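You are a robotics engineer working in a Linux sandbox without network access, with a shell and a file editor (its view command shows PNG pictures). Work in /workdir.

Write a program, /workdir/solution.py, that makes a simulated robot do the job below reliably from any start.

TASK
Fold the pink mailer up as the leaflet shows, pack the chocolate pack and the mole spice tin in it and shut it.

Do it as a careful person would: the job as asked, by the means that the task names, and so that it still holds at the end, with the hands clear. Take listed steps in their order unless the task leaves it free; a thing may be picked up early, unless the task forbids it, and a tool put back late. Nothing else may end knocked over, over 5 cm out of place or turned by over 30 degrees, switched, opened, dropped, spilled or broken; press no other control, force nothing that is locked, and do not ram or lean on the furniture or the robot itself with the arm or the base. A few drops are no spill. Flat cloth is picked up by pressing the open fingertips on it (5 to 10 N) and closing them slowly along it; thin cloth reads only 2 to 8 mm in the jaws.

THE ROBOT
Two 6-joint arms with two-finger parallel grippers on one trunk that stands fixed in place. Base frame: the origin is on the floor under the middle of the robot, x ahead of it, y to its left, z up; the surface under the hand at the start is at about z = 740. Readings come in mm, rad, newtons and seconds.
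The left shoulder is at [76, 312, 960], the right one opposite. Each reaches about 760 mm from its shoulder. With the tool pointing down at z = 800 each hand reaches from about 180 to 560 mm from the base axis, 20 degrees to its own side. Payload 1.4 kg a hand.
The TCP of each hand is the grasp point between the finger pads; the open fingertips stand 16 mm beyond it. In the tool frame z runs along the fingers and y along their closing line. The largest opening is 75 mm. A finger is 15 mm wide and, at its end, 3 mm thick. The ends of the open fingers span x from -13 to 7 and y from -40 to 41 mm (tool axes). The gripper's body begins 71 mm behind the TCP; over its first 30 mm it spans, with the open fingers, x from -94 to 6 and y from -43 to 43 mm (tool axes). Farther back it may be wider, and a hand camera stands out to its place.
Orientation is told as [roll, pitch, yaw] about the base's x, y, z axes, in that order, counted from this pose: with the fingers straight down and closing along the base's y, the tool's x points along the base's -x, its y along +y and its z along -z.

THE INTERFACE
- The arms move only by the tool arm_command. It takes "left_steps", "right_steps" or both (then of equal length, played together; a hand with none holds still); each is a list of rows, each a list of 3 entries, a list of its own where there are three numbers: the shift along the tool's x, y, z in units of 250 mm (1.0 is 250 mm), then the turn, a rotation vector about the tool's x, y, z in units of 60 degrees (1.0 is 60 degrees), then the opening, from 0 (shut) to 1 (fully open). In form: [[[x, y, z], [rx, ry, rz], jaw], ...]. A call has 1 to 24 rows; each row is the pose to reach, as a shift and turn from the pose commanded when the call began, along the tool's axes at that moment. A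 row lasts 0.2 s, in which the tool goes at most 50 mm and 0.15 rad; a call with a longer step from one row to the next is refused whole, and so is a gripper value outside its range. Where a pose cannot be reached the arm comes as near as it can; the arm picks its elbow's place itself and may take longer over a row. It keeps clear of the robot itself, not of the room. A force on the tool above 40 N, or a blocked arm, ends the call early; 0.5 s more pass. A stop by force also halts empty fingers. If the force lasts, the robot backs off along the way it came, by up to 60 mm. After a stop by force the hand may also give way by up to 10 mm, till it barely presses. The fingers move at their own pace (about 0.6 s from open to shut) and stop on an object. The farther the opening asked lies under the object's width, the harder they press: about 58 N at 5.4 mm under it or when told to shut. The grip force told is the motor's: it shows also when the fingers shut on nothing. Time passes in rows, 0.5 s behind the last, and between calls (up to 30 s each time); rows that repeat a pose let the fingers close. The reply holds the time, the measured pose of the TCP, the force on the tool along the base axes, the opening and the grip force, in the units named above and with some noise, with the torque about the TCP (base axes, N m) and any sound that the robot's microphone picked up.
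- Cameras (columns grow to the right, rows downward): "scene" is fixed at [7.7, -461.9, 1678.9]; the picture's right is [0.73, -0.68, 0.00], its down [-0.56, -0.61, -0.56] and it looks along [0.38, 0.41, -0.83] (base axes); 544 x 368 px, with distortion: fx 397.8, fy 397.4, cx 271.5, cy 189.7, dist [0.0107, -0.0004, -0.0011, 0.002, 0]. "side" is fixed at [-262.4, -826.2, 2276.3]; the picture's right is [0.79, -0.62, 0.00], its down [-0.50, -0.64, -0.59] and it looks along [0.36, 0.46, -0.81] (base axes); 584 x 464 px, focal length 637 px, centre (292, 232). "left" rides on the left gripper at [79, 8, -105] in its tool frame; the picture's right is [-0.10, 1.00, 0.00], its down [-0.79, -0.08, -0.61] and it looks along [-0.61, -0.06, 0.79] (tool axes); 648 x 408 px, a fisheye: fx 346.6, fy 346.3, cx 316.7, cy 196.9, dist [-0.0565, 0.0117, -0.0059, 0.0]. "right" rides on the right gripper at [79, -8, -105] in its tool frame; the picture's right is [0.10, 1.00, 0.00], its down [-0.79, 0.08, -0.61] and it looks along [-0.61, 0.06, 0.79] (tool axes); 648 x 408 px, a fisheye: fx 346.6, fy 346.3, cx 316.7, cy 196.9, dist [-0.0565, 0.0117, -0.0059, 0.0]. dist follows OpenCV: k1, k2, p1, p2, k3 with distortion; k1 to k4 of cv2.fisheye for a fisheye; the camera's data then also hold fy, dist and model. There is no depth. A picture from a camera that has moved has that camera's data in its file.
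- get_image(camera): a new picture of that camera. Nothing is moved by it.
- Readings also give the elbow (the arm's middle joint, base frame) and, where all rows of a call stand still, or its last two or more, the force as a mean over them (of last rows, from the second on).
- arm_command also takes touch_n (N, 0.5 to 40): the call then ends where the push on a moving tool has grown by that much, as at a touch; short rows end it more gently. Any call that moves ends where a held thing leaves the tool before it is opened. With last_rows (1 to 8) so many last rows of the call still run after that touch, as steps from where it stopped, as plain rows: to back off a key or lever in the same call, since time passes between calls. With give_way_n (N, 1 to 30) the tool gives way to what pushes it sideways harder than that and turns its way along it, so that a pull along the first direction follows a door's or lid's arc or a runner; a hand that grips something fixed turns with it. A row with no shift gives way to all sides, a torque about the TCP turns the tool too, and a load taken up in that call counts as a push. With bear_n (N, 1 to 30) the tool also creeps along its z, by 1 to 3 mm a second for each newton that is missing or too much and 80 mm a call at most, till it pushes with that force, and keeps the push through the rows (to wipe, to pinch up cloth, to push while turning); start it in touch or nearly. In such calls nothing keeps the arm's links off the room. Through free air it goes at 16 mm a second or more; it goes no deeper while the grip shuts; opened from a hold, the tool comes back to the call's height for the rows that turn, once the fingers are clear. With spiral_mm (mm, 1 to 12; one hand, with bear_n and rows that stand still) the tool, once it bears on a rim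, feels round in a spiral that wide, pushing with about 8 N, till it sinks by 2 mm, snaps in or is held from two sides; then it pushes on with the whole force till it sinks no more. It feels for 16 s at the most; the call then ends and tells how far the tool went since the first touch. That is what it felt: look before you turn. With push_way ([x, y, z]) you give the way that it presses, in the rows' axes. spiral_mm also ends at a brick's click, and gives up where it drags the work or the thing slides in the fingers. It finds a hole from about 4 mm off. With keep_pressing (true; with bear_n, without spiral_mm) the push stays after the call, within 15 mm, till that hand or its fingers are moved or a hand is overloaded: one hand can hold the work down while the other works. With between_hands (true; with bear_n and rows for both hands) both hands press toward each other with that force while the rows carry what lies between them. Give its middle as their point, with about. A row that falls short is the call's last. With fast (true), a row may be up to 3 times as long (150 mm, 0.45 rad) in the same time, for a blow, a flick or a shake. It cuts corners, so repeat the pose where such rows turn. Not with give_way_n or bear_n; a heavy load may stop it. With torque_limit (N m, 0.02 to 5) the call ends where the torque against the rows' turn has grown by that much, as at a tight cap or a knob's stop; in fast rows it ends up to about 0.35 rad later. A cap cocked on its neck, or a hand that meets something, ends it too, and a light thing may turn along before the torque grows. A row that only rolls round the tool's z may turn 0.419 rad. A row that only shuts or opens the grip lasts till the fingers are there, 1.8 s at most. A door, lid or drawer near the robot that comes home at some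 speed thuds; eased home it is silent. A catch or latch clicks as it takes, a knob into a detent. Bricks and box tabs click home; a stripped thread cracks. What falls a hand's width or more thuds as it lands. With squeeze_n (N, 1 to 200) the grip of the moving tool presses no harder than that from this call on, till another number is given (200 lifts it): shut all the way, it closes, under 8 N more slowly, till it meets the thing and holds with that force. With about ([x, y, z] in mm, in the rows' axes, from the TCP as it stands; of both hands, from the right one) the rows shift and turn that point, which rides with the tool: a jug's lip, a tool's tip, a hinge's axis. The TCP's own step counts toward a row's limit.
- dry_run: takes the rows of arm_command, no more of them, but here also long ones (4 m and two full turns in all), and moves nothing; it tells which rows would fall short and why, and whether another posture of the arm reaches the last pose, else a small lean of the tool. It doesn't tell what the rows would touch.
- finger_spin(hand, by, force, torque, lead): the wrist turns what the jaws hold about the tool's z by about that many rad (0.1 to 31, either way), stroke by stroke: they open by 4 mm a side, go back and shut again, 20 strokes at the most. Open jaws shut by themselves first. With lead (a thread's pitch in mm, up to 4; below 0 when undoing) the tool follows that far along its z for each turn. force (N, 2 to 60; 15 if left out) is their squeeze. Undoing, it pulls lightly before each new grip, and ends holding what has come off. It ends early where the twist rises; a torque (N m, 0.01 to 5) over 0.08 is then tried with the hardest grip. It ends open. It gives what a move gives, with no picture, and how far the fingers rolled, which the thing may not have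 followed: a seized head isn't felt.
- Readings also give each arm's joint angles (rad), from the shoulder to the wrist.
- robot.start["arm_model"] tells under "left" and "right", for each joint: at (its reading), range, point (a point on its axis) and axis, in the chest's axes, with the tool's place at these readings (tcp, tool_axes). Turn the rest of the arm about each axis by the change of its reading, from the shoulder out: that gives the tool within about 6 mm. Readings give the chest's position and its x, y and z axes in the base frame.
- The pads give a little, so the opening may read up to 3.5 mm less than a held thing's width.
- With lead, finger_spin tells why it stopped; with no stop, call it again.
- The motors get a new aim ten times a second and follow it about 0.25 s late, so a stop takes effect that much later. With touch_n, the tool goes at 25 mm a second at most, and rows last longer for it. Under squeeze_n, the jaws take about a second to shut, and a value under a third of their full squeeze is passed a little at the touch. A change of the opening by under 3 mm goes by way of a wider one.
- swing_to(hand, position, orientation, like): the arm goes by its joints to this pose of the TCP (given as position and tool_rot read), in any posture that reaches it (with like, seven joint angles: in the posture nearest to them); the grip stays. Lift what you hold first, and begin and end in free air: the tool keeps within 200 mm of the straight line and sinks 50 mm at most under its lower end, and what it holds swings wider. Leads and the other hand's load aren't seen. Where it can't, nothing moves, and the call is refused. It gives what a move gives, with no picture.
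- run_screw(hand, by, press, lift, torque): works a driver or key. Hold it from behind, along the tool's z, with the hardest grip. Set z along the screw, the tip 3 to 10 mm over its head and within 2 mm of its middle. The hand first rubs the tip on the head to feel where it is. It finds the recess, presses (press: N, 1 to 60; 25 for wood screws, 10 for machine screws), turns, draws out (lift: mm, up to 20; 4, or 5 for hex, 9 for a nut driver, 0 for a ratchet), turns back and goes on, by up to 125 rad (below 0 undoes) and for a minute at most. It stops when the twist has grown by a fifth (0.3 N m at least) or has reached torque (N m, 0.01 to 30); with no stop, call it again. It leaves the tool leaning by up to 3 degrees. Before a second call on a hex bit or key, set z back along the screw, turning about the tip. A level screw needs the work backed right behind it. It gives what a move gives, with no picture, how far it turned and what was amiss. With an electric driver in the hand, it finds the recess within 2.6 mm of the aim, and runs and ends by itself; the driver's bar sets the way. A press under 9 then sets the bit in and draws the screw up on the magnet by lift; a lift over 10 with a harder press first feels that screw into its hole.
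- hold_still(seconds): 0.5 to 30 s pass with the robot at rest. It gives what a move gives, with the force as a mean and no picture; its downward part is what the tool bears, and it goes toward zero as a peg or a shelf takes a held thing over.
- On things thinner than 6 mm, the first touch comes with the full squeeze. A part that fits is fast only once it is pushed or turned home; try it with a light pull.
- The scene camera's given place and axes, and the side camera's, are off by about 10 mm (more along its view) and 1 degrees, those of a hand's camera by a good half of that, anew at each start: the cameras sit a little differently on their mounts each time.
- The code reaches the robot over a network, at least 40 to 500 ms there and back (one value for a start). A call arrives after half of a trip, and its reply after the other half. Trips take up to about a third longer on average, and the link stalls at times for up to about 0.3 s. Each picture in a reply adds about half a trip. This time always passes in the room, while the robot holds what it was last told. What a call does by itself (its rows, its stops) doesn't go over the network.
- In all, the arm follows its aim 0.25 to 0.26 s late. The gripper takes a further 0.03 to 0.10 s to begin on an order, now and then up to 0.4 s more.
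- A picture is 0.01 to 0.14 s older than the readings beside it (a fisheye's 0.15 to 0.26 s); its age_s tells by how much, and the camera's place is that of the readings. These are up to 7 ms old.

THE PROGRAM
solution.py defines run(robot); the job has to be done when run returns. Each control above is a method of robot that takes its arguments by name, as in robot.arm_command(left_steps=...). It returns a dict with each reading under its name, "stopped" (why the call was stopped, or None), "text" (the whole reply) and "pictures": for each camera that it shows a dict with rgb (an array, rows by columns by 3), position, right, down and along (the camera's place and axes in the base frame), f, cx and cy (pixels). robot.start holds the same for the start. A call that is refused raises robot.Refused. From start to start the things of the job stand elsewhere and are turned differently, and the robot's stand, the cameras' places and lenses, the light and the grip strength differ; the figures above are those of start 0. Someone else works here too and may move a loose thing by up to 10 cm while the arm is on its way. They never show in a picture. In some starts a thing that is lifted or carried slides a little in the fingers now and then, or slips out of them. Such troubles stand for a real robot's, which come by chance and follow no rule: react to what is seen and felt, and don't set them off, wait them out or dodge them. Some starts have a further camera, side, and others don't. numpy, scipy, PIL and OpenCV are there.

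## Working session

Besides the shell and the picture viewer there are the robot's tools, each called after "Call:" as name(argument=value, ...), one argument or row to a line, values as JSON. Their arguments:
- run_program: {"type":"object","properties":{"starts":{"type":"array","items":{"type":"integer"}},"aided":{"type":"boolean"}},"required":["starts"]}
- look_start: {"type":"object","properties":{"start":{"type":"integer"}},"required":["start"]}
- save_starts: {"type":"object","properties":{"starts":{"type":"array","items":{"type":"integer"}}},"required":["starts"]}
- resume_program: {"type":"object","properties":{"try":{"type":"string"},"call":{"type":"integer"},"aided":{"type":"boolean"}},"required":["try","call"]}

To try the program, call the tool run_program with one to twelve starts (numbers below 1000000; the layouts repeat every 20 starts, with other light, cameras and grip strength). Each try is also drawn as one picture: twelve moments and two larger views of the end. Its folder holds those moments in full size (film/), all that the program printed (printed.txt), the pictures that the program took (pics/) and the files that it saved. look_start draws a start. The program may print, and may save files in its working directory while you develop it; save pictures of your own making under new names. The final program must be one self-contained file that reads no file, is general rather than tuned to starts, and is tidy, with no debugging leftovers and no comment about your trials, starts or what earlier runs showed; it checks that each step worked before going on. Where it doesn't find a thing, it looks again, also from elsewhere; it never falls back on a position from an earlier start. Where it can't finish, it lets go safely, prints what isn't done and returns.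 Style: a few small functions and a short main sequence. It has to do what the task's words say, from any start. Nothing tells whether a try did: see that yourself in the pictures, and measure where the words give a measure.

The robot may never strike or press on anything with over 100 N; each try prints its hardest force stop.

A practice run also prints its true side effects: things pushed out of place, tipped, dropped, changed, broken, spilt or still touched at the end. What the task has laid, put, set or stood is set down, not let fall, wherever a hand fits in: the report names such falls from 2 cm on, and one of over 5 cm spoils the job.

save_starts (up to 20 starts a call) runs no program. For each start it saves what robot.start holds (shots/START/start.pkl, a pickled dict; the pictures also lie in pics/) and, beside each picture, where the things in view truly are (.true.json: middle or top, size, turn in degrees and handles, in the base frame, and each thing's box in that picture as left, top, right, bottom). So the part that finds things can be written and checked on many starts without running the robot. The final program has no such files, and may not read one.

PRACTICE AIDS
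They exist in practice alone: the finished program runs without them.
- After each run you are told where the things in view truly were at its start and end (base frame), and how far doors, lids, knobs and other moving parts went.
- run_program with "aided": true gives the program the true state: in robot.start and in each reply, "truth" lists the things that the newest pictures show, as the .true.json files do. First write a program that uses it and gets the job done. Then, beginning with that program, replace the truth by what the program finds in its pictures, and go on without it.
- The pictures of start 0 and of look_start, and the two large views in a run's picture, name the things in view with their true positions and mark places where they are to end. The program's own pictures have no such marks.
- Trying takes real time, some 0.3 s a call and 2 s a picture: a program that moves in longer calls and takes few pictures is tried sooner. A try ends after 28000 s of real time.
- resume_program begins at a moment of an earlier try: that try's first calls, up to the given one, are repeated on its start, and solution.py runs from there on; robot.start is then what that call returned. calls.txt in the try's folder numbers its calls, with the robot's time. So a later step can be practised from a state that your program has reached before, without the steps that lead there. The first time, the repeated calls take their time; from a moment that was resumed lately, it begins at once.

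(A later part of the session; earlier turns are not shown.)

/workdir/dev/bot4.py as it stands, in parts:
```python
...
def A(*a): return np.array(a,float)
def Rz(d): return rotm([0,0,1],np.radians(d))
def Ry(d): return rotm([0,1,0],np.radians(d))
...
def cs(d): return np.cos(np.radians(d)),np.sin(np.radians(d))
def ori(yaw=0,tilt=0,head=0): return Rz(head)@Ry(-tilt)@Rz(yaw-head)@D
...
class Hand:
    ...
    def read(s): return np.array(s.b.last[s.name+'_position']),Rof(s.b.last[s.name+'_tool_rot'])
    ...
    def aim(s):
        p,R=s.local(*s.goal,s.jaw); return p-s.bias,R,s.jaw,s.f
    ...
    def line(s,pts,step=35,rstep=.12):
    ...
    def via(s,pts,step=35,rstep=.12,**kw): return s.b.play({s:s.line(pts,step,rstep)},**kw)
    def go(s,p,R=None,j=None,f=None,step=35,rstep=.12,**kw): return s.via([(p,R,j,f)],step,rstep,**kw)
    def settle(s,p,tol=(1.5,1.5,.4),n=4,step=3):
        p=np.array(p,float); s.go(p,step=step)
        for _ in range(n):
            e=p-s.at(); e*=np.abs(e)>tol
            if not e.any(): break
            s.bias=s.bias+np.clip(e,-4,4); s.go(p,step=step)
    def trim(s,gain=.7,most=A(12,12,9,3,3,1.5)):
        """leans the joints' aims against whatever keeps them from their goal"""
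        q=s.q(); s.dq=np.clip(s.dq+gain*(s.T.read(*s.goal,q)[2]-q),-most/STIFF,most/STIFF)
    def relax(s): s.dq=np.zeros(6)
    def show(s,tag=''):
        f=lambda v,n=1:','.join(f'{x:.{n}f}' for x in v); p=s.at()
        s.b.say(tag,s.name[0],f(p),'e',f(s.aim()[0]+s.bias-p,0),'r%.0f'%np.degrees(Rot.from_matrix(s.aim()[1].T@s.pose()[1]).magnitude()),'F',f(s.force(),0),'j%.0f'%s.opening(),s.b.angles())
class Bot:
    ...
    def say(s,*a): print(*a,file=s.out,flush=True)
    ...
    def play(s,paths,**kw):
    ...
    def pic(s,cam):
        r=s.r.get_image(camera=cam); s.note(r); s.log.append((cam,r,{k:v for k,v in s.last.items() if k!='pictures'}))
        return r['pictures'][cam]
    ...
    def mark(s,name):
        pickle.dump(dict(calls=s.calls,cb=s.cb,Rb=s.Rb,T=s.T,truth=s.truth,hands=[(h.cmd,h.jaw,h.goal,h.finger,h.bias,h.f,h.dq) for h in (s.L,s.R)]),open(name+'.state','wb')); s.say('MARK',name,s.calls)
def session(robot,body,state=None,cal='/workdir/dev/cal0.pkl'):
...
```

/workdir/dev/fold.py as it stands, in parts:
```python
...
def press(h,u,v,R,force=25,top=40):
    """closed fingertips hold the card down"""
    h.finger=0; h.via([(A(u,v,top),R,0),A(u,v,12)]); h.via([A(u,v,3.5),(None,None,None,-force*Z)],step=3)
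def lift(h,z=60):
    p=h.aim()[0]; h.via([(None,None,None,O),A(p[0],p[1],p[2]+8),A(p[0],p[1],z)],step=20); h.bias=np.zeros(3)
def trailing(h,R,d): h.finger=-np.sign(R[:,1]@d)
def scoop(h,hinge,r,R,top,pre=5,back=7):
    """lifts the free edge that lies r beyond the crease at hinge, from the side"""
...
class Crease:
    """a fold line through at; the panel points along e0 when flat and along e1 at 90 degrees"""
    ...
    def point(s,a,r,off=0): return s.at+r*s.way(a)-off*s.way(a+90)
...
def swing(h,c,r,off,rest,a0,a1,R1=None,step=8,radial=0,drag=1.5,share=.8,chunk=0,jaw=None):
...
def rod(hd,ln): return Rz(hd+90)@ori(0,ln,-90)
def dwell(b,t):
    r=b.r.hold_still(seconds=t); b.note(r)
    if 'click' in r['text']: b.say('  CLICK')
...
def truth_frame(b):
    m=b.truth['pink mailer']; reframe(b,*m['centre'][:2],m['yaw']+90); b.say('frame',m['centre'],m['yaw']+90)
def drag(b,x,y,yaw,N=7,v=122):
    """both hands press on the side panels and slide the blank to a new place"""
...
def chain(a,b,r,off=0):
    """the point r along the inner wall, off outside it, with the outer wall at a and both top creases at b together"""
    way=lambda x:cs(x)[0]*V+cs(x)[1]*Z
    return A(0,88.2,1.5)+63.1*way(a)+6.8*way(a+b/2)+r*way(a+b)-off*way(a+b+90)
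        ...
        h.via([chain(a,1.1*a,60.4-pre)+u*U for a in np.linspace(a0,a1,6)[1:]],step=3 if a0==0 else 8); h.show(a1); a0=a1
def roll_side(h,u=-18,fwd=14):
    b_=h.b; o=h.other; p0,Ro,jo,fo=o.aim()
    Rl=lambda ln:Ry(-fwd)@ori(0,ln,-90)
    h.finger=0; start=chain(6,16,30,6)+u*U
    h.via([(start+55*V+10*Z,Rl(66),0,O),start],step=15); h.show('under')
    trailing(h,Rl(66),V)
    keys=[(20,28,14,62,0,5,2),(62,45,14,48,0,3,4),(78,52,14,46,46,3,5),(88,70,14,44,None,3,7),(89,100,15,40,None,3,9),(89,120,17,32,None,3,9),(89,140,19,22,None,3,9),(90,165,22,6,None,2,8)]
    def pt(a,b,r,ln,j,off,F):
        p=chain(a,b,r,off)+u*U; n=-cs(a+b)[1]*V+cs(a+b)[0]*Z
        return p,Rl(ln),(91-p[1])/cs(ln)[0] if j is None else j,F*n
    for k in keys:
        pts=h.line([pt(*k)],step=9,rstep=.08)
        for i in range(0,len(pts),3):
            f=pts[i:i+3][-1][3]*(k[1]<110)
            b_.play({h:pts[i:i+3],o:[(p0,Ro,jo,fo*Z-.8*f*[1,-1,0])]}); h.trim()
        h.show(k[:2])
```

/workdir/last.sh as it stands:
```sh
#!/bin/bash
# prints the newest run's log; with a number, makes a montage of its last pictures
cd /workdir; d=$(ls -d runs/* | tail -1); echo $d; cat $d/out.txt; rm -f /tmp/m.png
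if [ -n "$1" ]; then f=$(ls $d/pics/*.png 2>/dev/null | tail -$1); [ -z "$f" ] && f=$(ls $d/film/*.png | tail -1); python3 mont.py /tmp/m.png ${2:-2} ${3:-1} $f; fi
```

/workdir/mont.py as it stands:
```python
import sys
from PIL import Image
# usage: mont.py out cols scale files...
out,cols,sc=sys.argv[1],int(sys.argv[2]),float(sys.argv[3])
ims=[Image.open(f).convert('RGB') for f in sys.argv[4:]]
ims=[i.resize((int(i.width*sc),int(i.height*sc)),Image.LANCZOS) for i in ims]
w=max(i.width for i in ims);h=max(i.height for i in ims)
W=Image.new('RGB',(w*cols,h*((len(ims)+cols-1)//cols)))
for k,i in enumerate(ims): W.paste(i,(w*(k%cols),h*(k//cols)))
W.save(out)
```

```bash
cd /workdir
cat >> dev/fold.py <<'E'
HOLD=Ry(-25)@ori(0,22,-90)
def front_wall(b,top=160):
    L,R=b.L,b.R
    scoop(L,A(-78,85,1.5),47,Rz(-8)@ori(0,60,-90),45)
    L.via([(A(-78,150,30),None,None,O)],step=10); L.show('ear')
    Rs=rod(-62,66); p=A(-99,70,3.2)
    L.via([(p+75*V+8*Z,Rs,75)],step=10); L.settle(p+70*V+.3*Z,tol=(2,2,.5)); L.via([p+25*V],step=8); L.go(p,step=4); L.show('in')
    c=Crease((-51.5,70,1.5),-U,Z,13); a0=4
    for a1,r,off,rad,Rr,j in ((25,48,2,.3,None,75),(50,50,3,.6,None,75),(75,50,5,.6,rod(-60,64),55),(100,52,7,.3,rod(-58,58),35),(125,53,6,.1,rod(-56,52),20),(top,53,3,0,rod(-55,50),10)):
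        swing(L,c,r,off,0,a0,a1,Rr,step=5,radial=rad,chunk=3,jaw=j); a0=a1
    L.go(None); L.trim(); L.go(None); dwell(b,5); L.show('top')
    L.relax(); swing(L,c,50,8,170,top,75,rod(-60,60),step=10); L.via([(A(-90,160,60),None,0,O)]); L.show('off')
E
cat > solution.py <<'E'
import sys; sys.path.insert(0,'/workdir/dev')
from fold import *
def body(b):
    L,R=b.L,b.R
    truth_frame(b)
    c=Crease((51.5,68,1.5),U,Z,12)
    swing(L,c,85,6,72,72,130,rod(-100,66),radial=.3,step=10,chunk=3)
    R.via([(None,None,None,O),R.aim()[0]+[-12,0,12],A(-45,190,20),A(-45,230,60)],step=25); L.show('alone')
    swing(L,c,82,6,72,130,160,rod(-98,62),radial=0,step=5,chunk=2,share=0); L.go(None); L.trim(); L.go(None); dwell(b,5); L.show('top')
    L.relax(); swing(L,c,88,6,170,160,75,rod(-95,70),step=12,share=0)
    L.via([(A(100,160,110),rod(-80,70),0,O),A(60,220,110)]); L.show('off'); R.via([(A(-20,200,70),ori(-90,30,-90))]); truth_frame(b); b.mark('back')
    drag(b,435,0,1); truth_frame(b); b.mark('back3')
    press(R,18,-10,Ry(-6)@ori(-90,35,-90),25,top=50); R.show('hold')
    front_wall(b); lift(R,30); dwell(b,1); L.show('free'); truth_frame(b); b.mark('front')
def run(robot): session(robot,body,'033_start0/back2')
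E
```

```text
(no output)
```

Call:
resume_program(
  try="033_start0",
  call=35,
  aided=true,
)

```text
start 0: the program ran to its end; ended at 83 s after 3 calls; force stops 0; side effects: gift box lid is still touched; gift box left dust is still touched; picture: runs/046_start0/film.png
truly, at the start (base frame, mm): pink mailer middle [318.0, 10.0, 741.0], turned -92.0 degrees; chocolate pack middle [591.0, 195.0, 750.0], turned -7.0 degrees; pink mailer inside top [322.0, 10.0, 743.0], turned -92.0 degrees; mole spice tin middle [509.0, -191.0, 750.0], turned -144.0 degrees; masa trough middle [531.0, -632.0, 752.0], turned -82.0 degrees; pink mailer left inner wall middle [323.0, 199.0, 741.0], turned to -0.0 degrees (shut 90.0, open 0.0); pink mailer right inner wall middle [313.0, -179.0, 741.0], turned to -0.0 degrees (shut 90.0, open 0.0); crank grip middle [705.0, -535.0, 767.0], turned -90.0 degrees; pink mailer left wall top middle [323.0, 165.0, 741.0], turned to -0.0 degrees (shut 90.0, open 0.0); pink mailer right wall top middle [314.0, -145.0, 741.0], turned to -0.0 degrees (shut 90.0, open 0.0); pink mailer left outer wall middle [322.0, 130.0, 741.0], turned to -0.0 degrees (shut 90.0, open 0.0)
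truly, at the end (base frame, mm): pink mailer middle [380.0, -7.0, 741.0], turned -99.0 degrees; chocolate pack middle [604.0, 139.0, 750.0], turned 10.0 degrees; pink mailer inside top [384.0, -8.0, 743.0], turned -99.0 degrees; mole spice tin middle [509.0, -191.0, 750.0], turned -144.0 degrees; pink mailer left lid wing middle [366.0, 96.0, 820.0], turned to 9.6 degrees (shut 90.0, open 0.0); pink mailer left back ear middle [428.0, 94.0, 764.0], turned to -1.6 degrees (shut 90.0, open 0.0); pink mailer right front ear middle [283.0, -100.0, 742.0], turned to 1.2 degrees (shut 90.0, open 0.0); pink mailer front wall middle [298.0, 6.0, 742.0], turned to 0.5 degrees (shut 90.0, open 0.0); pink mailer right lid wing middle [337.0, -102.0, 822.0], turned to 0.0 degrees (shut 90.0, open 0.0); pink mailer left outer wall middle [399.0, 111.0, 742.0], turned to 0.0 degrees (shut 90.0, open 0.0); pink mailer right outer wall middle [361.0, -126.0, 742.0], turned to 0.2 degrees (shut 90.0, open 0.0); pink mailer lid middle [353.0, -3.0, 822.0], turned to 2.2 degrees (shut 90.0, open 0.0); pink mailer left wall top middle [405.0, 146.0, 742.0], turned to 0.8 degrees (shut 90.0, open 0.0); pink mailer right back ear middle [394.0, -118.0, 764.0], turned to -1.1 degrees (shut 90.0, open 0.0); pink mailer back wall middle [409.0, -12.0, 765.0], turned to 133.3 degrees (shut 90.0, open 0.0); pink mailer right wall top middle [356.0, -160.0, 742.0], turned to 0.1 degrees (shut 90.0, open 0.0)
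truly, parts that move: pink mailer left inner wall turns from 90 (shut) to 0 (open) degrees: -0 at the start, -0 to -0 on the way, -0 at the end; pink mailer right inner wall turns from 90 (shut) to 0 (open) degrees: -0 at the start, -0 to -0 on the way, -0 at the end; pink mailer left wall top turns from 90 (shut) to 0 (open) degrees: -0 at the start, -0 to 0.9 on the way, 0.8 at the end; pink mailer right wall top turns from 90 (shut) to 0 (open) degrees: -0 at the start, -0 to 0.1 on the way, 0.1 at the end; pink mailer left outer wall turns from 90 (shut) to 0 (open) degrees: -0 at the start, -0 to -0 on the way, 0 at the end; pink mailer left lid wing turns from 90 (shut) to 0 (open) degrees: 9.6 at the start, 9.6 to 9.6 on the way, 9.6 at the end; pink mailer front wall turns from 90 (shut) to 0 (open) degrees: 0.5 at the start, 0.5 to 0.5 on the way, 0.5 at the end; pink mailer left back ear turns from 90 (shut) to 0 (open) degrees: -1.6 at the start, -1.6 to -1.6 on the way, -1.6 at the end
```

```bash
/workdir/last.sh
```

```text
runs/046_start0
frame [382.0, -6.0, 741.0] -9.0
a=136 r=79 l -1.5,72.3,60.2 e 3,-4,10 r3 F -2,-0,1 j0 BW=135 LBE=-2 LLW=10 LWT=1 lid=2 RFE=1 box=-1,-1,1/-10/t0
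  EXTRA ["right hand out of reach, approached as far as the arm can: row 10 (row 10: the arm would meet the robot's body; short by 13.0 mm and 0.0 rad)"]
RuntimeError('out of reach') ['body:8', 'via:45', 'play:91']
```

```bash
cd /workdir; sed -i 's/R.aim()\[0\]+\[-12,0,12\],A(-45,190,20),A(-45,230,60)/R.aim()[0]+[0,0,10],A(-12,130,12),A(0,200,20),A(0,230,60)/' solution.py
```

```text
(no output)
```

Call:
resume_program(
  try="033_start0",
  call=35,
  aided=true,
)

```text
start 0: the program ran to its end; ended at 169 s after 45 calls; force stops 1, the hardest at 40 N; side effects: gift box is still touched; gift box front is still touched; gift box left front ear is still touched; picture: runs/047_start0/film.png
truly, at the start (base frame, mm): pink mailer middle [318.0, 10.0, 741.0], turned -92.0 degrees; chocolate pack middle [591.0, 195.0, 750.0], turned -7.0 degrees; pink mailer inside top [322.0, 10.0, 743.0], turned -92.0 degrees; mole spice tin middle [509.0, -191.0, 750.0], turned -144.0 degrees; masa trough middle [531.0, -632.0, 752.0], turned -82.0 degrees; pink mailer left inner wall middle [323.0, 199.0, 741.0], turned to -0.0 degrees (shut 90.0, open 0.0); pink mailer right inner wall middle [313.0, -179.0, 741.0], turned to -0.0 degrees (shut 90.0, open 0.0); crank grip middle [705.0, -535.0, 767.0], turned -90.0 degrees; pink mailer left wall top middle [323.0, 165.0, 741.0], turned to -0.0 degrees (shut 90.0, open 0.0); pink mailer right wall top middle [314.0, -145.0, 741.0], turned to -0.0 degrees (shut 90.0, open 0.0); pink mailer left outer wall middle [322.0, 130.0, 741.0], turned to -0.0 degrees (shut 90.0, open 0.0)
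truly, at the end (base frame, mm): pink mailer middle [430.0, 3.0, 741.0], turned -90.0 degrees; chocolate pack middle [604.0, 139.0, 750.0], turned 10.0 degrees; pink mailer inside top [434.0, 3.0, 743.0], turned -90.0 degrees; mole spice tin middle [509.0, -191.0, 750.0], turned -144.0 degrees; pink mailer back wall middle [488.0, 3.0, 772.0], turned to 78.1 degrees (shut 90.0, open 0.0); pink mailer left front ear middle [392.0, 110.0, 768.0], turned to 3.8 degrees (shut 90.0, open 0.0); pink mailer front wall middle [391.0, 3.0, 770.0], turned to 113.7 degrees (shut 90.0, open 0.0); pink mailer left outer wall middle [430.0, 123.0, 741.0], turned to -0.0 degrees (shut 90.0, open 0.0); pink mailer left back ear middle [490.0, 110.0, 770.0], turned to -5.0 degrees (shut 90.0, open 0.0); pink mailer lid middle [505.0, 3.0, 852.0], turned to 0.2 degrees (shut 90.0, open 0.0); pink mailer left wall top middle [430.0, 158.0, 742.0], turned to 0.8 degrees (shut 90.0, open 0.0); pink mailer right back ear middle [491.0, -104.0, 770.0], turned to -8.7 degrees (shut 90.0, open 0.0); pink mailer right front ear middle [391.0, -105.0, 769.0], turned to -0.3 degrees (shut 90.0, open 0.0); pink mailer right outer wall middle [430.0, -117.0, 742.0], turned to 0.0 degrees (shut 90.0, open 0.0); pink mailer left lid wing middle [501.0, 103.0, 853.0], turned to 9.5 degrees (shut 90.0, open 0.0); pink mailer left inner wall middle [430.0, 192.0, 742.0], turned to -0.0 degrees (shut 90.0, open 0.0)
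truly, parts that move: pink mailer left inner wall turns from 90 (shut) to 0 (open) degrees: -0 at the start, -0 to -0 on the way, -0 at the end; pink mailer right inner wall turns from 90 (shut) to 0 (open) degrees: -0 at the start, -0 to -0 on the way, -0 at the end; pink mailer left wall top turns from 90 (shut) to 0 (open) degrees: -0 at the start, -0 to 4.3 on the way, 0.8 at the end; pink mailer right wall top turns from 90 (shut) to 0 (open) degrees: -0 at the start, -0 to 0.3 on the way, 0.3 at the end; pink mailer left outer wall turns from 90 (shut) to 0 (open) degrees: -0 at the start, -4.8 to 0.4 on the way, -0 at the end; pink mailer left lid wing turns from 90 (shut) to 0 (open) degrees: 9.6 at the start, 9.5 to 9.6 on the way, 9.5 at the end; pink mailer front wall turns from 90 (shut) to 0 (open) degrees: 0.5 at the start, 0 to 115.4 on the way, 113.7 at the end; pink mailer left back ear turns from 90 (shut) to 0 (open) degrees: -1.6 at the start, -23.5 to -1.6 on the way, -5 at the end
```

```bash
/workdir/last.sh
```

```text
runs/047_start0
frame [382.0, -6.0, 741.0] -9.0
a=136 r=78 l -0.2,72.4,59.9 e 2,-4,11 r3 F 4,1,-0 j0 BW=134 LBE=-2 LLW=10 LWT=1 lid=1 RFE=1 box=-1,-1,1/-10/t0
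alone l -1.8,72.5,59.7 e 3,-4,11 r3 F 1,1,2 j0 BW=132 lid=2 box=-2,-1,1/-6/t0
a=154 r=85 l -21.9,65.3,43.5 e -2,3,-8 r3 F 5,4,8 j0 BW=142 LBE=-9 lid=5 box=-13,-8,1/-3/t0
top l -24.9,65.6,38.2 e 1,2,-3 r1 F -2,-0,7 j0 BW=146 LBE=-24
a=74 r=88 l 81.7,68.6,84.2 e -2,-1,1 r1 F -7,-3,2 j0 BW=86 LBE=-5 lid=2 RBE=-9 box=-25,-15,1/2/t0
off l 60.2,219.2,110.6 e -0,1,-1 r0 F -5,-3,2 j0 
frame [355.0, -17.0, 741.0] 2.0
MARK back 48
drag l 84.7,139.6,4.1 e -2,-3,-1 r1 F -4,0,5 j0 LWT=0 box=72,15,1/1/t0
drag r 75.1,108.9,4.1 e 3,-1,-1 r1 F -6,1,7 j0 
frame [427.0, 0.0, 741.0] 1.0
MARK back3 52
hold r 12.5,-7.8,-2.2 e 6,-2,6 r1 F -3,4,26 j0 BW=79 lid=0 box=0,0,1/1/t0
down l -78.3,140.1,3.2 e 0,-1,2 r0 F 2,-0,-1 j75 
poke l -77.9,131.1,1.8 e -0,-4,1 r1 F 2,8,4 j75 
15 l -77.7,131.2,9.3 e -0,-6,6 r2 F 0,3,-4 j75 LFE=8
45 l -78.2,120.4,31.2 e 0,-7,5 r2 F 3,6,1 j75 LFE=39
ear l -78.9,152.4,30.2 e 1,-2,1 r0 F 2,1,-1 j75 LFE=15
in l -98.0,73.2,-0.2 e -1,-3,2 r1 F -1,8,6 j75 FW=9 LFE=19
a=20 r=44 l -93.8,74.1,14.9 e -2,-4,4 r2 F -2,1,-12 j75 BW=78 FW=19 LFE=25 ROW=1 box=0,1,4/1/t2
a=53 r=42 l -79.5,74.6,33.3 e -6,-5,4 r2 F -4,2,-10 j75 FW=61 LFE=24 box=0,1,1/1/t0
a=82 r=51 l -63.2,69.9,51.3 e -6,0,-4 r2 F -4,2,-3 j55 FW=88 LFE=19
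a=97 r=55 l -52.0,67.8,56.9 e 3,2,-4 r1 F -5,3,1 j35 FW=99 LFE=17 LWT=1
a=114 r=49 l -37.3,65.4,48.0 e 11,5,-1 r3 F -10,3,10 j20 FW=115 LFE=14 LOW=-5 LWT=4 box=0,1,3/1/t1
  EXTRA ['stopped in row 3 (right hand): the force on the tool passed its limit at 40 N (the readings are from after the stop); the commanded pose is now the me']
RuntimeError('stopped') ['body:14', 'front_wall:107', 'swing:35', 'play:97']
```

```bash
cd /workdir
python3 - <<'E'
s=open('dev/fold.py').read()
a=s.index("def roll_side"); e=s.index("HOLD=")
s=s[:a]+'''def roll_side(h,u=-18,fwd=14):
    b_=h.b; o=h.other; p0,Ro,jo,fo=o.aim()
    Rl=lambda ln:Ry(-fwd)@ori(0,ln,-90)
    h.finger=0; start=chain(6,16,38,6)+u*U
    h.via([(start+55*V+10*Z,Rl(66),0,O),start],step=15); h.show('under')
    trailing(h,Rl(66),V)
    keys=[(chain(35,35,38,4)[1:],58,0,(-3,1)),(chain(60,48,38,3)[1:],48,0,(-4,-1)),(chain(72,62,38,3)[1:],46,66,(-3,-3)),((55,80),44,None,(-2,-4)),((50,66),38,None,(0,-5)),
          ((66,66),38,None,(3,-9)),((67,55),25,None,(3,-11)),((67,42),12,None,(5,-8)),((74,28),3,None,(5,-5))]
    for (v,z),ln,j,f in keys:
        pts=h.line([(A(u,v,z),Rl(ln),(91-v)/cs(ln)[0] if j is None else j,A(0,*f))],step=9,rstep=.08)
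        for i in range(0,len(pts),3):
            f=pts[i:i+3][-1][3]*(z>70)
            b_.play({h:pts[i:i+3],o:[(p0,Ro,jo,fo*Z-.8*f*[1,-1,0])]}); h.trim()
        h.show('%.0f,%.0f'%(v,z))
'''+s[e:]
open('dev/fold.py','w').write(s)
E
cat > solution.py <<'E'
import sys; sys.path.insert(0,'/workdir/dev')
from fold import *
def body(b):
    L,R=b.L,b.R
    roll_side(L); b.mark('rolled')
    L.finger=0; L.relax(); Rl=Ry(-14)@ori(0,0,-90)
    L.go(A(-17,84.5,28),Rl,0,O); dwell(b,.6); L.show('shut'); b.say(b.last['left_gripper_force'],b.last['left_opening'])
    b.pic('left')
    L.go(None,None,30,O); dwell(b,1); L.show('open')
    L.go(A(-30,84.5,90)); L.show('up'); b.pic('left'); b.mark('lside')
def run(robot): session(robot,body,'042_start0/held')
E
```

```text
(no output)
```

Call:
resume_program(
  try="042_start0",
  call=157,
  aided=true,
)

```text
start 0: the program ran to its end; ended at 363 s after 24 calls; force stops 0; side effects: gift box is still touched; picture: runs/048_start0/film.png
truly, at the start (base frame, mm): pink mailer middle [318.0, 10.0, 741.0], turned -92.0 degrees; chocolate pack middle [591.0, 195.0, 750.0], turned -7.0 degrees; pink mailer inside top [322.0, 10.0, 743.0], turned -92.0 degrees; mole spice tin middle [509.0, -191.0, 750.0], turned -144.0 degrees; masa trough middle [531.0, -632.0, 752.0], turned -82.0 degrees; pink mailer left inner wall middle [323.0, 199.0, 741.0], turned to -0.0 degrees (shut 90.0, open 0.0); pink mailer right inner wall middle [313.0, -179.0, 741.0], turned to -0.0 degrees (shut 90.0, open 0.0); crank grip middle [705.0, -535.0, 767.0], turned -90.0 degrees; pink mailer left wall top middle [323.0, 165.0, 741.0], turned to -0.0 degrees (shut 90.0, open 0.0); pink mailer right wall top middle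 [314.0, -145.0, 741.0], turned to -0.0 degrees (shut 90.0, open 0.0); pink mailer left outer wall middle [322.0, 130.0, 741.0], turned to -0.0 degrees (shut 90.0, open 0.0)
truly, at the end (base frame, mm): pink mailer middle [429.0, 4.0, 741.0], turned -91.0 degrees; chocolate pack middle [604.0, 139.0, 750.0], turned 10.0 degrees; pink mailer inside top [433.0, 4.0, 743.0], turned -91.0 degrees; mole spice tin middle [509.0, -191.0, 750.0], turned -144.0 degrees; pink mailer left inner wall middle [431.0, 104.0, 809.0], turned to 68.9 degrees (shut 90.0, open 0.0); pink mailer front wall middle [372.0, 5.0, 772.0], turned to 79.7 degrees (shut 90.0, open 0.0); pink mailer left front ear middle [397.0, 91.0, 775.0], turned to 87.1 degrees (shut 90.0, open 0.0); pink mailer left wall top middle [432.0, 132.0, 794.0], turned to 37.9 degrees (shut 90.0, open 0.0); pink mailer back wall middle [493.0, 3.0, 771.0], turned to 67.9 degrees (shut 90.0, open 0.0); pink mailer left outer wall middle [432.0, 112.0, 766.0], turned to 50.4 degrees (shut 90.0, open 0.0); pink mailer right outer wall middle [427.0, -116.0, 742.0], turned to 0.1 degrees (shut 90.0, open 0.0); pink mailer right front ear middle [367.0, -102.0, 770.0], turned to -8.3 degrees (shut 90.0, open 0.0); pink mailer left back ear middle [473.0, 89.0, 778.0], turned to 87.7 degrees (shut 90.0, open 0.0); pink mailer right back ear middle [492.0, -105.0, 769.0], turned to -3.9 degrees (shut 90.0, open 0.0); pink mailer right wall top middle [426.0, -151.0, 742.0], turned to 0.3 degrees (shut 90.0, open 0.0); pink mailer left lid wing middle [527.0, 102.0, 846.0], turned to 9.4 degrees (shut 90.0, open 0.0)
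truly, parts that move: pink mailer left inner wall turns from 90 (shut) to 0 (open) degrees: -0 at the start, -0.1 to 120.8 on the way, 68.9 at the end; pink mailer right inner wall turns from 90 (shut) to 0 (open) degrees: -0 at the start, -0 to -0 on the way, -0 at the end; pink mailer left wall top turns from 90 (shut) to 0 (open) degrees: -0 at the start, -0 to 73.1 on the way, 37.9 at the end; pink mailer right wall top turns from 90 (shut) to 0 (open) degrees: -0 at the start, -0 to 0.3 on the way, 0.3 at the end; pink mailer left outer wall turns from 90 (shut) to 0 (open) degrees: -0 at the start, -0 to 93.6 on the way, 50.4 at the end; pink mailer front wall turns from 90 (shut) to 0 (open) degrees: 79.9 at the start, 79.7 to 79.9 on the way, 79.7 at the end; pink mailer back wall turns from 90 (shut) to 0 (open) degrees: 70.8 at the start, 67.9 to 70.8 on the way, 67.9 at the end; pink mailer right outer wall turns from 90 (shut) to 0 (open) degrees: 0.1 at the start, 0.1 to 0.1 on the way, 0.1 at the end
```

```bash
/workdir/last.sh 2
```

```text
runs/048_start0
under l -18.8,197.1,17.2 e 1,-1,1 r0 F 3,2,-3 j0 BW=71 FW=80 LBE=99 LFE=87 LOW=9 LWT=20 lid=-6 RBE=-4 RFE=-8 box=-1,2,1/-1/t0
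161,77 l -18.9,161.4,77.6 e 1,0,-0 r1 F 3,3,-3 j0 LIW=5 LLW=9 LOW=32 LWT=32
112,100 l -18.8,111.8,98.8 e 1,1,1 r0 F -0,1,-1 j0 LIW=7 LOW=60 LWT=37
82,98 l -18.0,84.0,96.4 e -0,-1,1 r1 F -3,1,2 j66 LOW=78 LWT=38
55,80 l -17.3,58.8,76.8 e -1,-3,3 r1 F -3,3,4 j50 LBE=103 LFE=110 LIW=10 LOW=94 LWT=54
50,66 l -17.7,53.1,64.6 e -0,-2,1 r1 F -1,1,3 j52 BW=70 LBE=105 LFE=100 LIW=21 LOW=92 LWT=73
66,66 l -15.0,70.7,59.4 e -3,-4,6 r2 F 0,-2,0 j32 LBE=88 LFE=89 LIW=49 LOW=87 LWT=71
67,55 l -16.4,70.6,52.5 e -2,-3,2 r1 F -2,0,3 j25 LIW=68 LOW=88 LWT=69
67,42 l -17.5,69.3,42.5 e -1,-1,-1 r1 F -4,1,4 j25 BW=69 LBE=89 LIW=83 LWT=66
74,28 l -17.5,74.2,32.2 e -0,1,-4 r1 F -2,1,12 j18 LIW=103 LOW=89 LWT=63 box=-1,3,1/-1/t0
MARK rolled 174
shut l -16.9,85.7,30.7 e -0,-0,-3 r0 F -2,2,6 j8 BW=68 LBE=90 LFE=90 LIW=121 LOW=90 LWT=59
50.1 8.4
open l -15.2,84.9,31.9 e -2,0,-4 r1 F -0,-0,1 j30 LBE=89 LFE=89 LIW=109 LOW=89 LWT=50
up l -31.0,85.1,88.9 e 1,0,1 r0 F -1,-0,-3 j30 LBE=88 LFE=87 LIW=69 LOW=50 LWT=38
MARK lside 181
```

```bash
cd /workdir; cat >> dev/fold.py <<'E'
def nudge_back(h,top=97):
    c=Crease((51.5,68,1.5),U,Z,12); h.finger=0
    h.via([(A(40,220,110),rod(-85,70),0,O),A(110,175,100),c.point(55,90,6)])
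    swing(h,c,90,6,80,55,top,rod(-98,70),radial=.2,step=8); dwell(h.b,1); swing(h,c,90,6,130,top,65,rod(-90,70),step=12)
    h.via([(A(100,175,100),rod(-85,70),0,O),A(20,240,90)]); h.show('nudged')
E
cat > solution.py <<'E'
import sys; sys.path.insert(0,'/workdir/dev')
from fold import *
def body(b):
    L,R=b.L,b.R
    L.go(A(-20,250,100)); nudge_back(L); b.mark('nudged')
    roll_side(L); b.mark('rolled')
    L.finger=0; L.relax(); Rl=Ry(-14)@ori(0,0,-90)
    L.go(A(-17,84.5,28),Rl,0,O); dwell(b,.6); L.show('shut'); b.say(b.last['left_gripper_force'],b.last['left_opening'])
    b.pic('left')
    L.go(None,None,30,O); dwell(b,1); L.show('open')
    L.go(A(-30,84.5,90)); L.show('up'); b.pic('left'); b.mark('lside')
def run(robot): session(robot,body,'042_start0/held')
E
```

```text
(no output)
```

Call:
resume_program(
  try="042_start0",
  call=157,
  aided=true,
)

```text
start 0: the program ran to its end; ended at 377 s after 31 calls; force stops 0; side effects: gift box is still touched; gift box left inner is still touched; picture: runs/049_start0/film.png
truly, at the start (base frame, mm): pink mailer middle [318.0, 10.0, 741.0], turned -92.0 degrees; chocolate pack middle [591.0, 195.0, 750.0], turned -7.0 degrees; pink mailer inside top [322.0, 10.0, 743.0], turned -92.0 degrees; mole spice tin middle [509.0, -191.0, 750.0], turned -144.0 degrees; masa trough middle [531.0, -632.0, 752.0], turned -82.0 degrees; pink mailer left inner wall middle [323.0, 199.0, 741.0], turned to -0.0 degrees (shut 90.0, open 0.0); pink mailer right inner wall middle [313.0, -179.0, 741.0], turned to -0.0 degrees (shut 90.0, open 0.0); crank grip middle [705.0, -535.0, 767.0], turned -90.0 degrees; pink mailer left wall top middle [323.0, 165.0, 741.0], turned to -0.0 degrees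 (shut 90.0, open 0.0); pink mailer right wall top middle [314.0, -145.0, 741.0], turned to -0.0 degrees (shut 90.0, open 0.0); pink mailer left outer wall middle [322.0, 130.0, 741.0], turned to -0.0 degrees (shut 90.0, open 0.0)
truly, at the end (base frame, mm): pink mailer middle [428.0, 4.0, 741.0], turned -90.0 degrees; pink mailer inside top [432.0, 4.0, 743.0], turned -90.0 degrees; mole spice tin middle [509.0, -191.0, 750.0], turned -144.0 degrees; pink mailer left inner wall middle [427.0, 101.0, 810.0], turned to 63.9 degrees (shut 90.0, open 0.0); pink mailer front wall middle [371.0, 4.0, 772.0], turned to 80.4 degrees (shut 90.0, open 0.0); pink mailer left front ear middle [393.0, 90.0, 775.0], turned to 87.1 degrees (shut 90.0, open 0.0); pink mailer left wall top middle [427.0, 130.0, 795.0], turned to 41.7 degrees (shut 90.0, open 0.0); pink mailer back wall middle [494.0, 5.0, 770.0], turned to 63.0 degrees (shut 90.0, open 0.0); pink mailer left outer wall middle [427.0, 112.0, 767.0], turned to 53.0 degrees (shut 90.0, open 0.0); pink mailer right outer wall middle [429.0, -116.0, 742.0], turned to 0.3 degrees (shut 90.0, open 0.0); pink mailer right front ear middle [369.0, -104.0, 771.0], turned to -8.3 degrees (shut 90.0, open 0.0); pink mailer left back ear middle [472.0, 90.0, 779.0], turned to 87.9 degrees (shut 90.0, open 0.0); pink mailer right back ear middle [495.0, -103.0, 768.0], turned to -3.9 degrees (shut 90.0, open 0.0); pink mailer right wall top middle [429.0, -151.0, 742.0], turned to 0.3 degrees (shut 90.0, open 0.0); pink mailer left lid wing middle [527.0, 105.0, 844.0], turned to 12.0 degrees (shut 90.0, open 0.0); pink mailer lid middle [532.0, 5.0, 842.0], turned to -1.3 degrees (shut 90.0, open 0.0)
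truly, parts that move: pink mailer left inner wall turns from 90 (shut) to 0 (open) degrees: -0 at the start, -0.1 to 113 on the way, 63.9 at the end; pink mailer right inner wall turns from 90 (shut) to 0 (open) degrees: -0 at the start, -0 to -0 on the way, -0 at the end; pink mailer left wall top turns from 90 (shut) to 0 (open) degrees: -0 at the start, -0 to 76.7 on the way, 41.7 at the end; pink mailer right wall top turns from 90 (shut) to 0 (open) degrees: -0 at the start, -0 to 0.3 on the way, 0.3 at the end; pink mailer left outer wall turns from 90 (shut) to 0 (open) degrees: -0 at the start, -0 to 92.6 on the way, 53 at the end; pink mailer front wall turns from 90 (shut) to 0 (open) degrees: 79.9 at the start, 79.7 to 80.4 on the way, 80.4 at the end; pink mailer back wall turns from 90 (shut) to 0 (open) degrees: 70.8 at the start, 62.6 to 85.5 on the way, 63 at the end; pink mailer right outer wall turns from 90 (shut) to 0 (open) degrees: 0.1 at the start, 0 to 0.3 on the way, 0.3 at the end
```

```bash
/workdir/last.sh 2
```

```text
runs/049_start0
a=92 r=86 l 54.5,70.0,87.2 e -8,-1,4 r4 F 1,-1,1 j0 BW=86 FW=80 LBE=99 LFE=87 LLW=10 LOW=9 LWT=20 lid=-6 RBE=-4 RFE=-8 TF=-1 box=-5,3,1/2/t0
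a=64 r=90 l 96.7,68.9,79.7 e -2,-0,1 r1 F 3,2,0 j0 BW=82
nudged l 19.0,238.5,88.1 e 1,2,2 r0 F 5,3,-3 j0 
MARK nudged 163
under l -19.4,196.5,17.0 e 1,-1,1 r0 F -3,-1,0 j0 
161,77 l -19.7,160.0,78.4 e 2,2,-1 r0 F 4,3,-2 j0 LIW=6 LOW=34 LWT=33 box=-4,3,1/2/t0
112,100 l -17.6,112.5,99.5 e -0,-0,0 r1 F 5,2,-2 j0 LIW=7 LOW=61 LWT=36 box=-4,4,1/2/t0
82,98 l -19.7,84.1,96.4 e 2,-1,1 r1 F -2,1,2 j66 LOW=78 LWT=37
55,80 l -15.7,60.2,78.3 e -2,-4,2 r1 F -3,7,7 j50 LBE=108 LFE=103 LIW=9 LOW=92 LWT=54
50,66 l -5.0,52.7,67.5 e -13,-2,-2 r3 F -1,6,10 j52 BW=64 LBE=101 LFE=104 LIW=10 LLW=33 LOW=93 LWT=75 lid=7 box=-3,3,1/1/t0
  EXTRA ['stopped in row 2 (left hand): the held thing left the tool; the commanded pose is now the measured one']
66,66 l -15.0,68.8,60.1 e -3,-2,6 r1 F 0,-1,9 j32 BW=63 LBE=94 LFE=89 LIW=32 LLW=12 LOW=88 LWT=77 lid=-1 box=-2,3,1/0/t0
67,55 l -24.1,71.3,47.5 e 6,-3,7 r2 F 2,-1,2 j27 LBE=89 LIW=71 LWT=74 box=-2,3,1/1/t0
67,42 l -24.2,70.8,39.9 e 6,-3,2 r2 F -4,1,3 j25 LIW=83 LWT=71
74,28 l -23.2,76.4,30.6 e 5,-2,-3 r1 F -3,2,6 j16 LBE=90 LIW=101 LOW=89 LWT=69
MARK rolled 181
shut l -22.9,86.3,28.2 e 6,-1,-0 r2 F -3,3,8 j9 LFE=90 LIW=113 LOW=90 LWT=67 box=-2,3,1/0/t0
46.3 8.7
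open l -22.2,84.8,25.8 e 5,1,2 r1 F -3,1,2 j31 LBE=89 LFE=89 LIW=102 LOW=89 LWT=62
up l -34.4,86.4,84.4 e 4,-1,5 r1 F 2,-0,-2 j31 LBE=88 LFE=87 LIW=64 LOW=53 LWT=42
MARK lside 188
```

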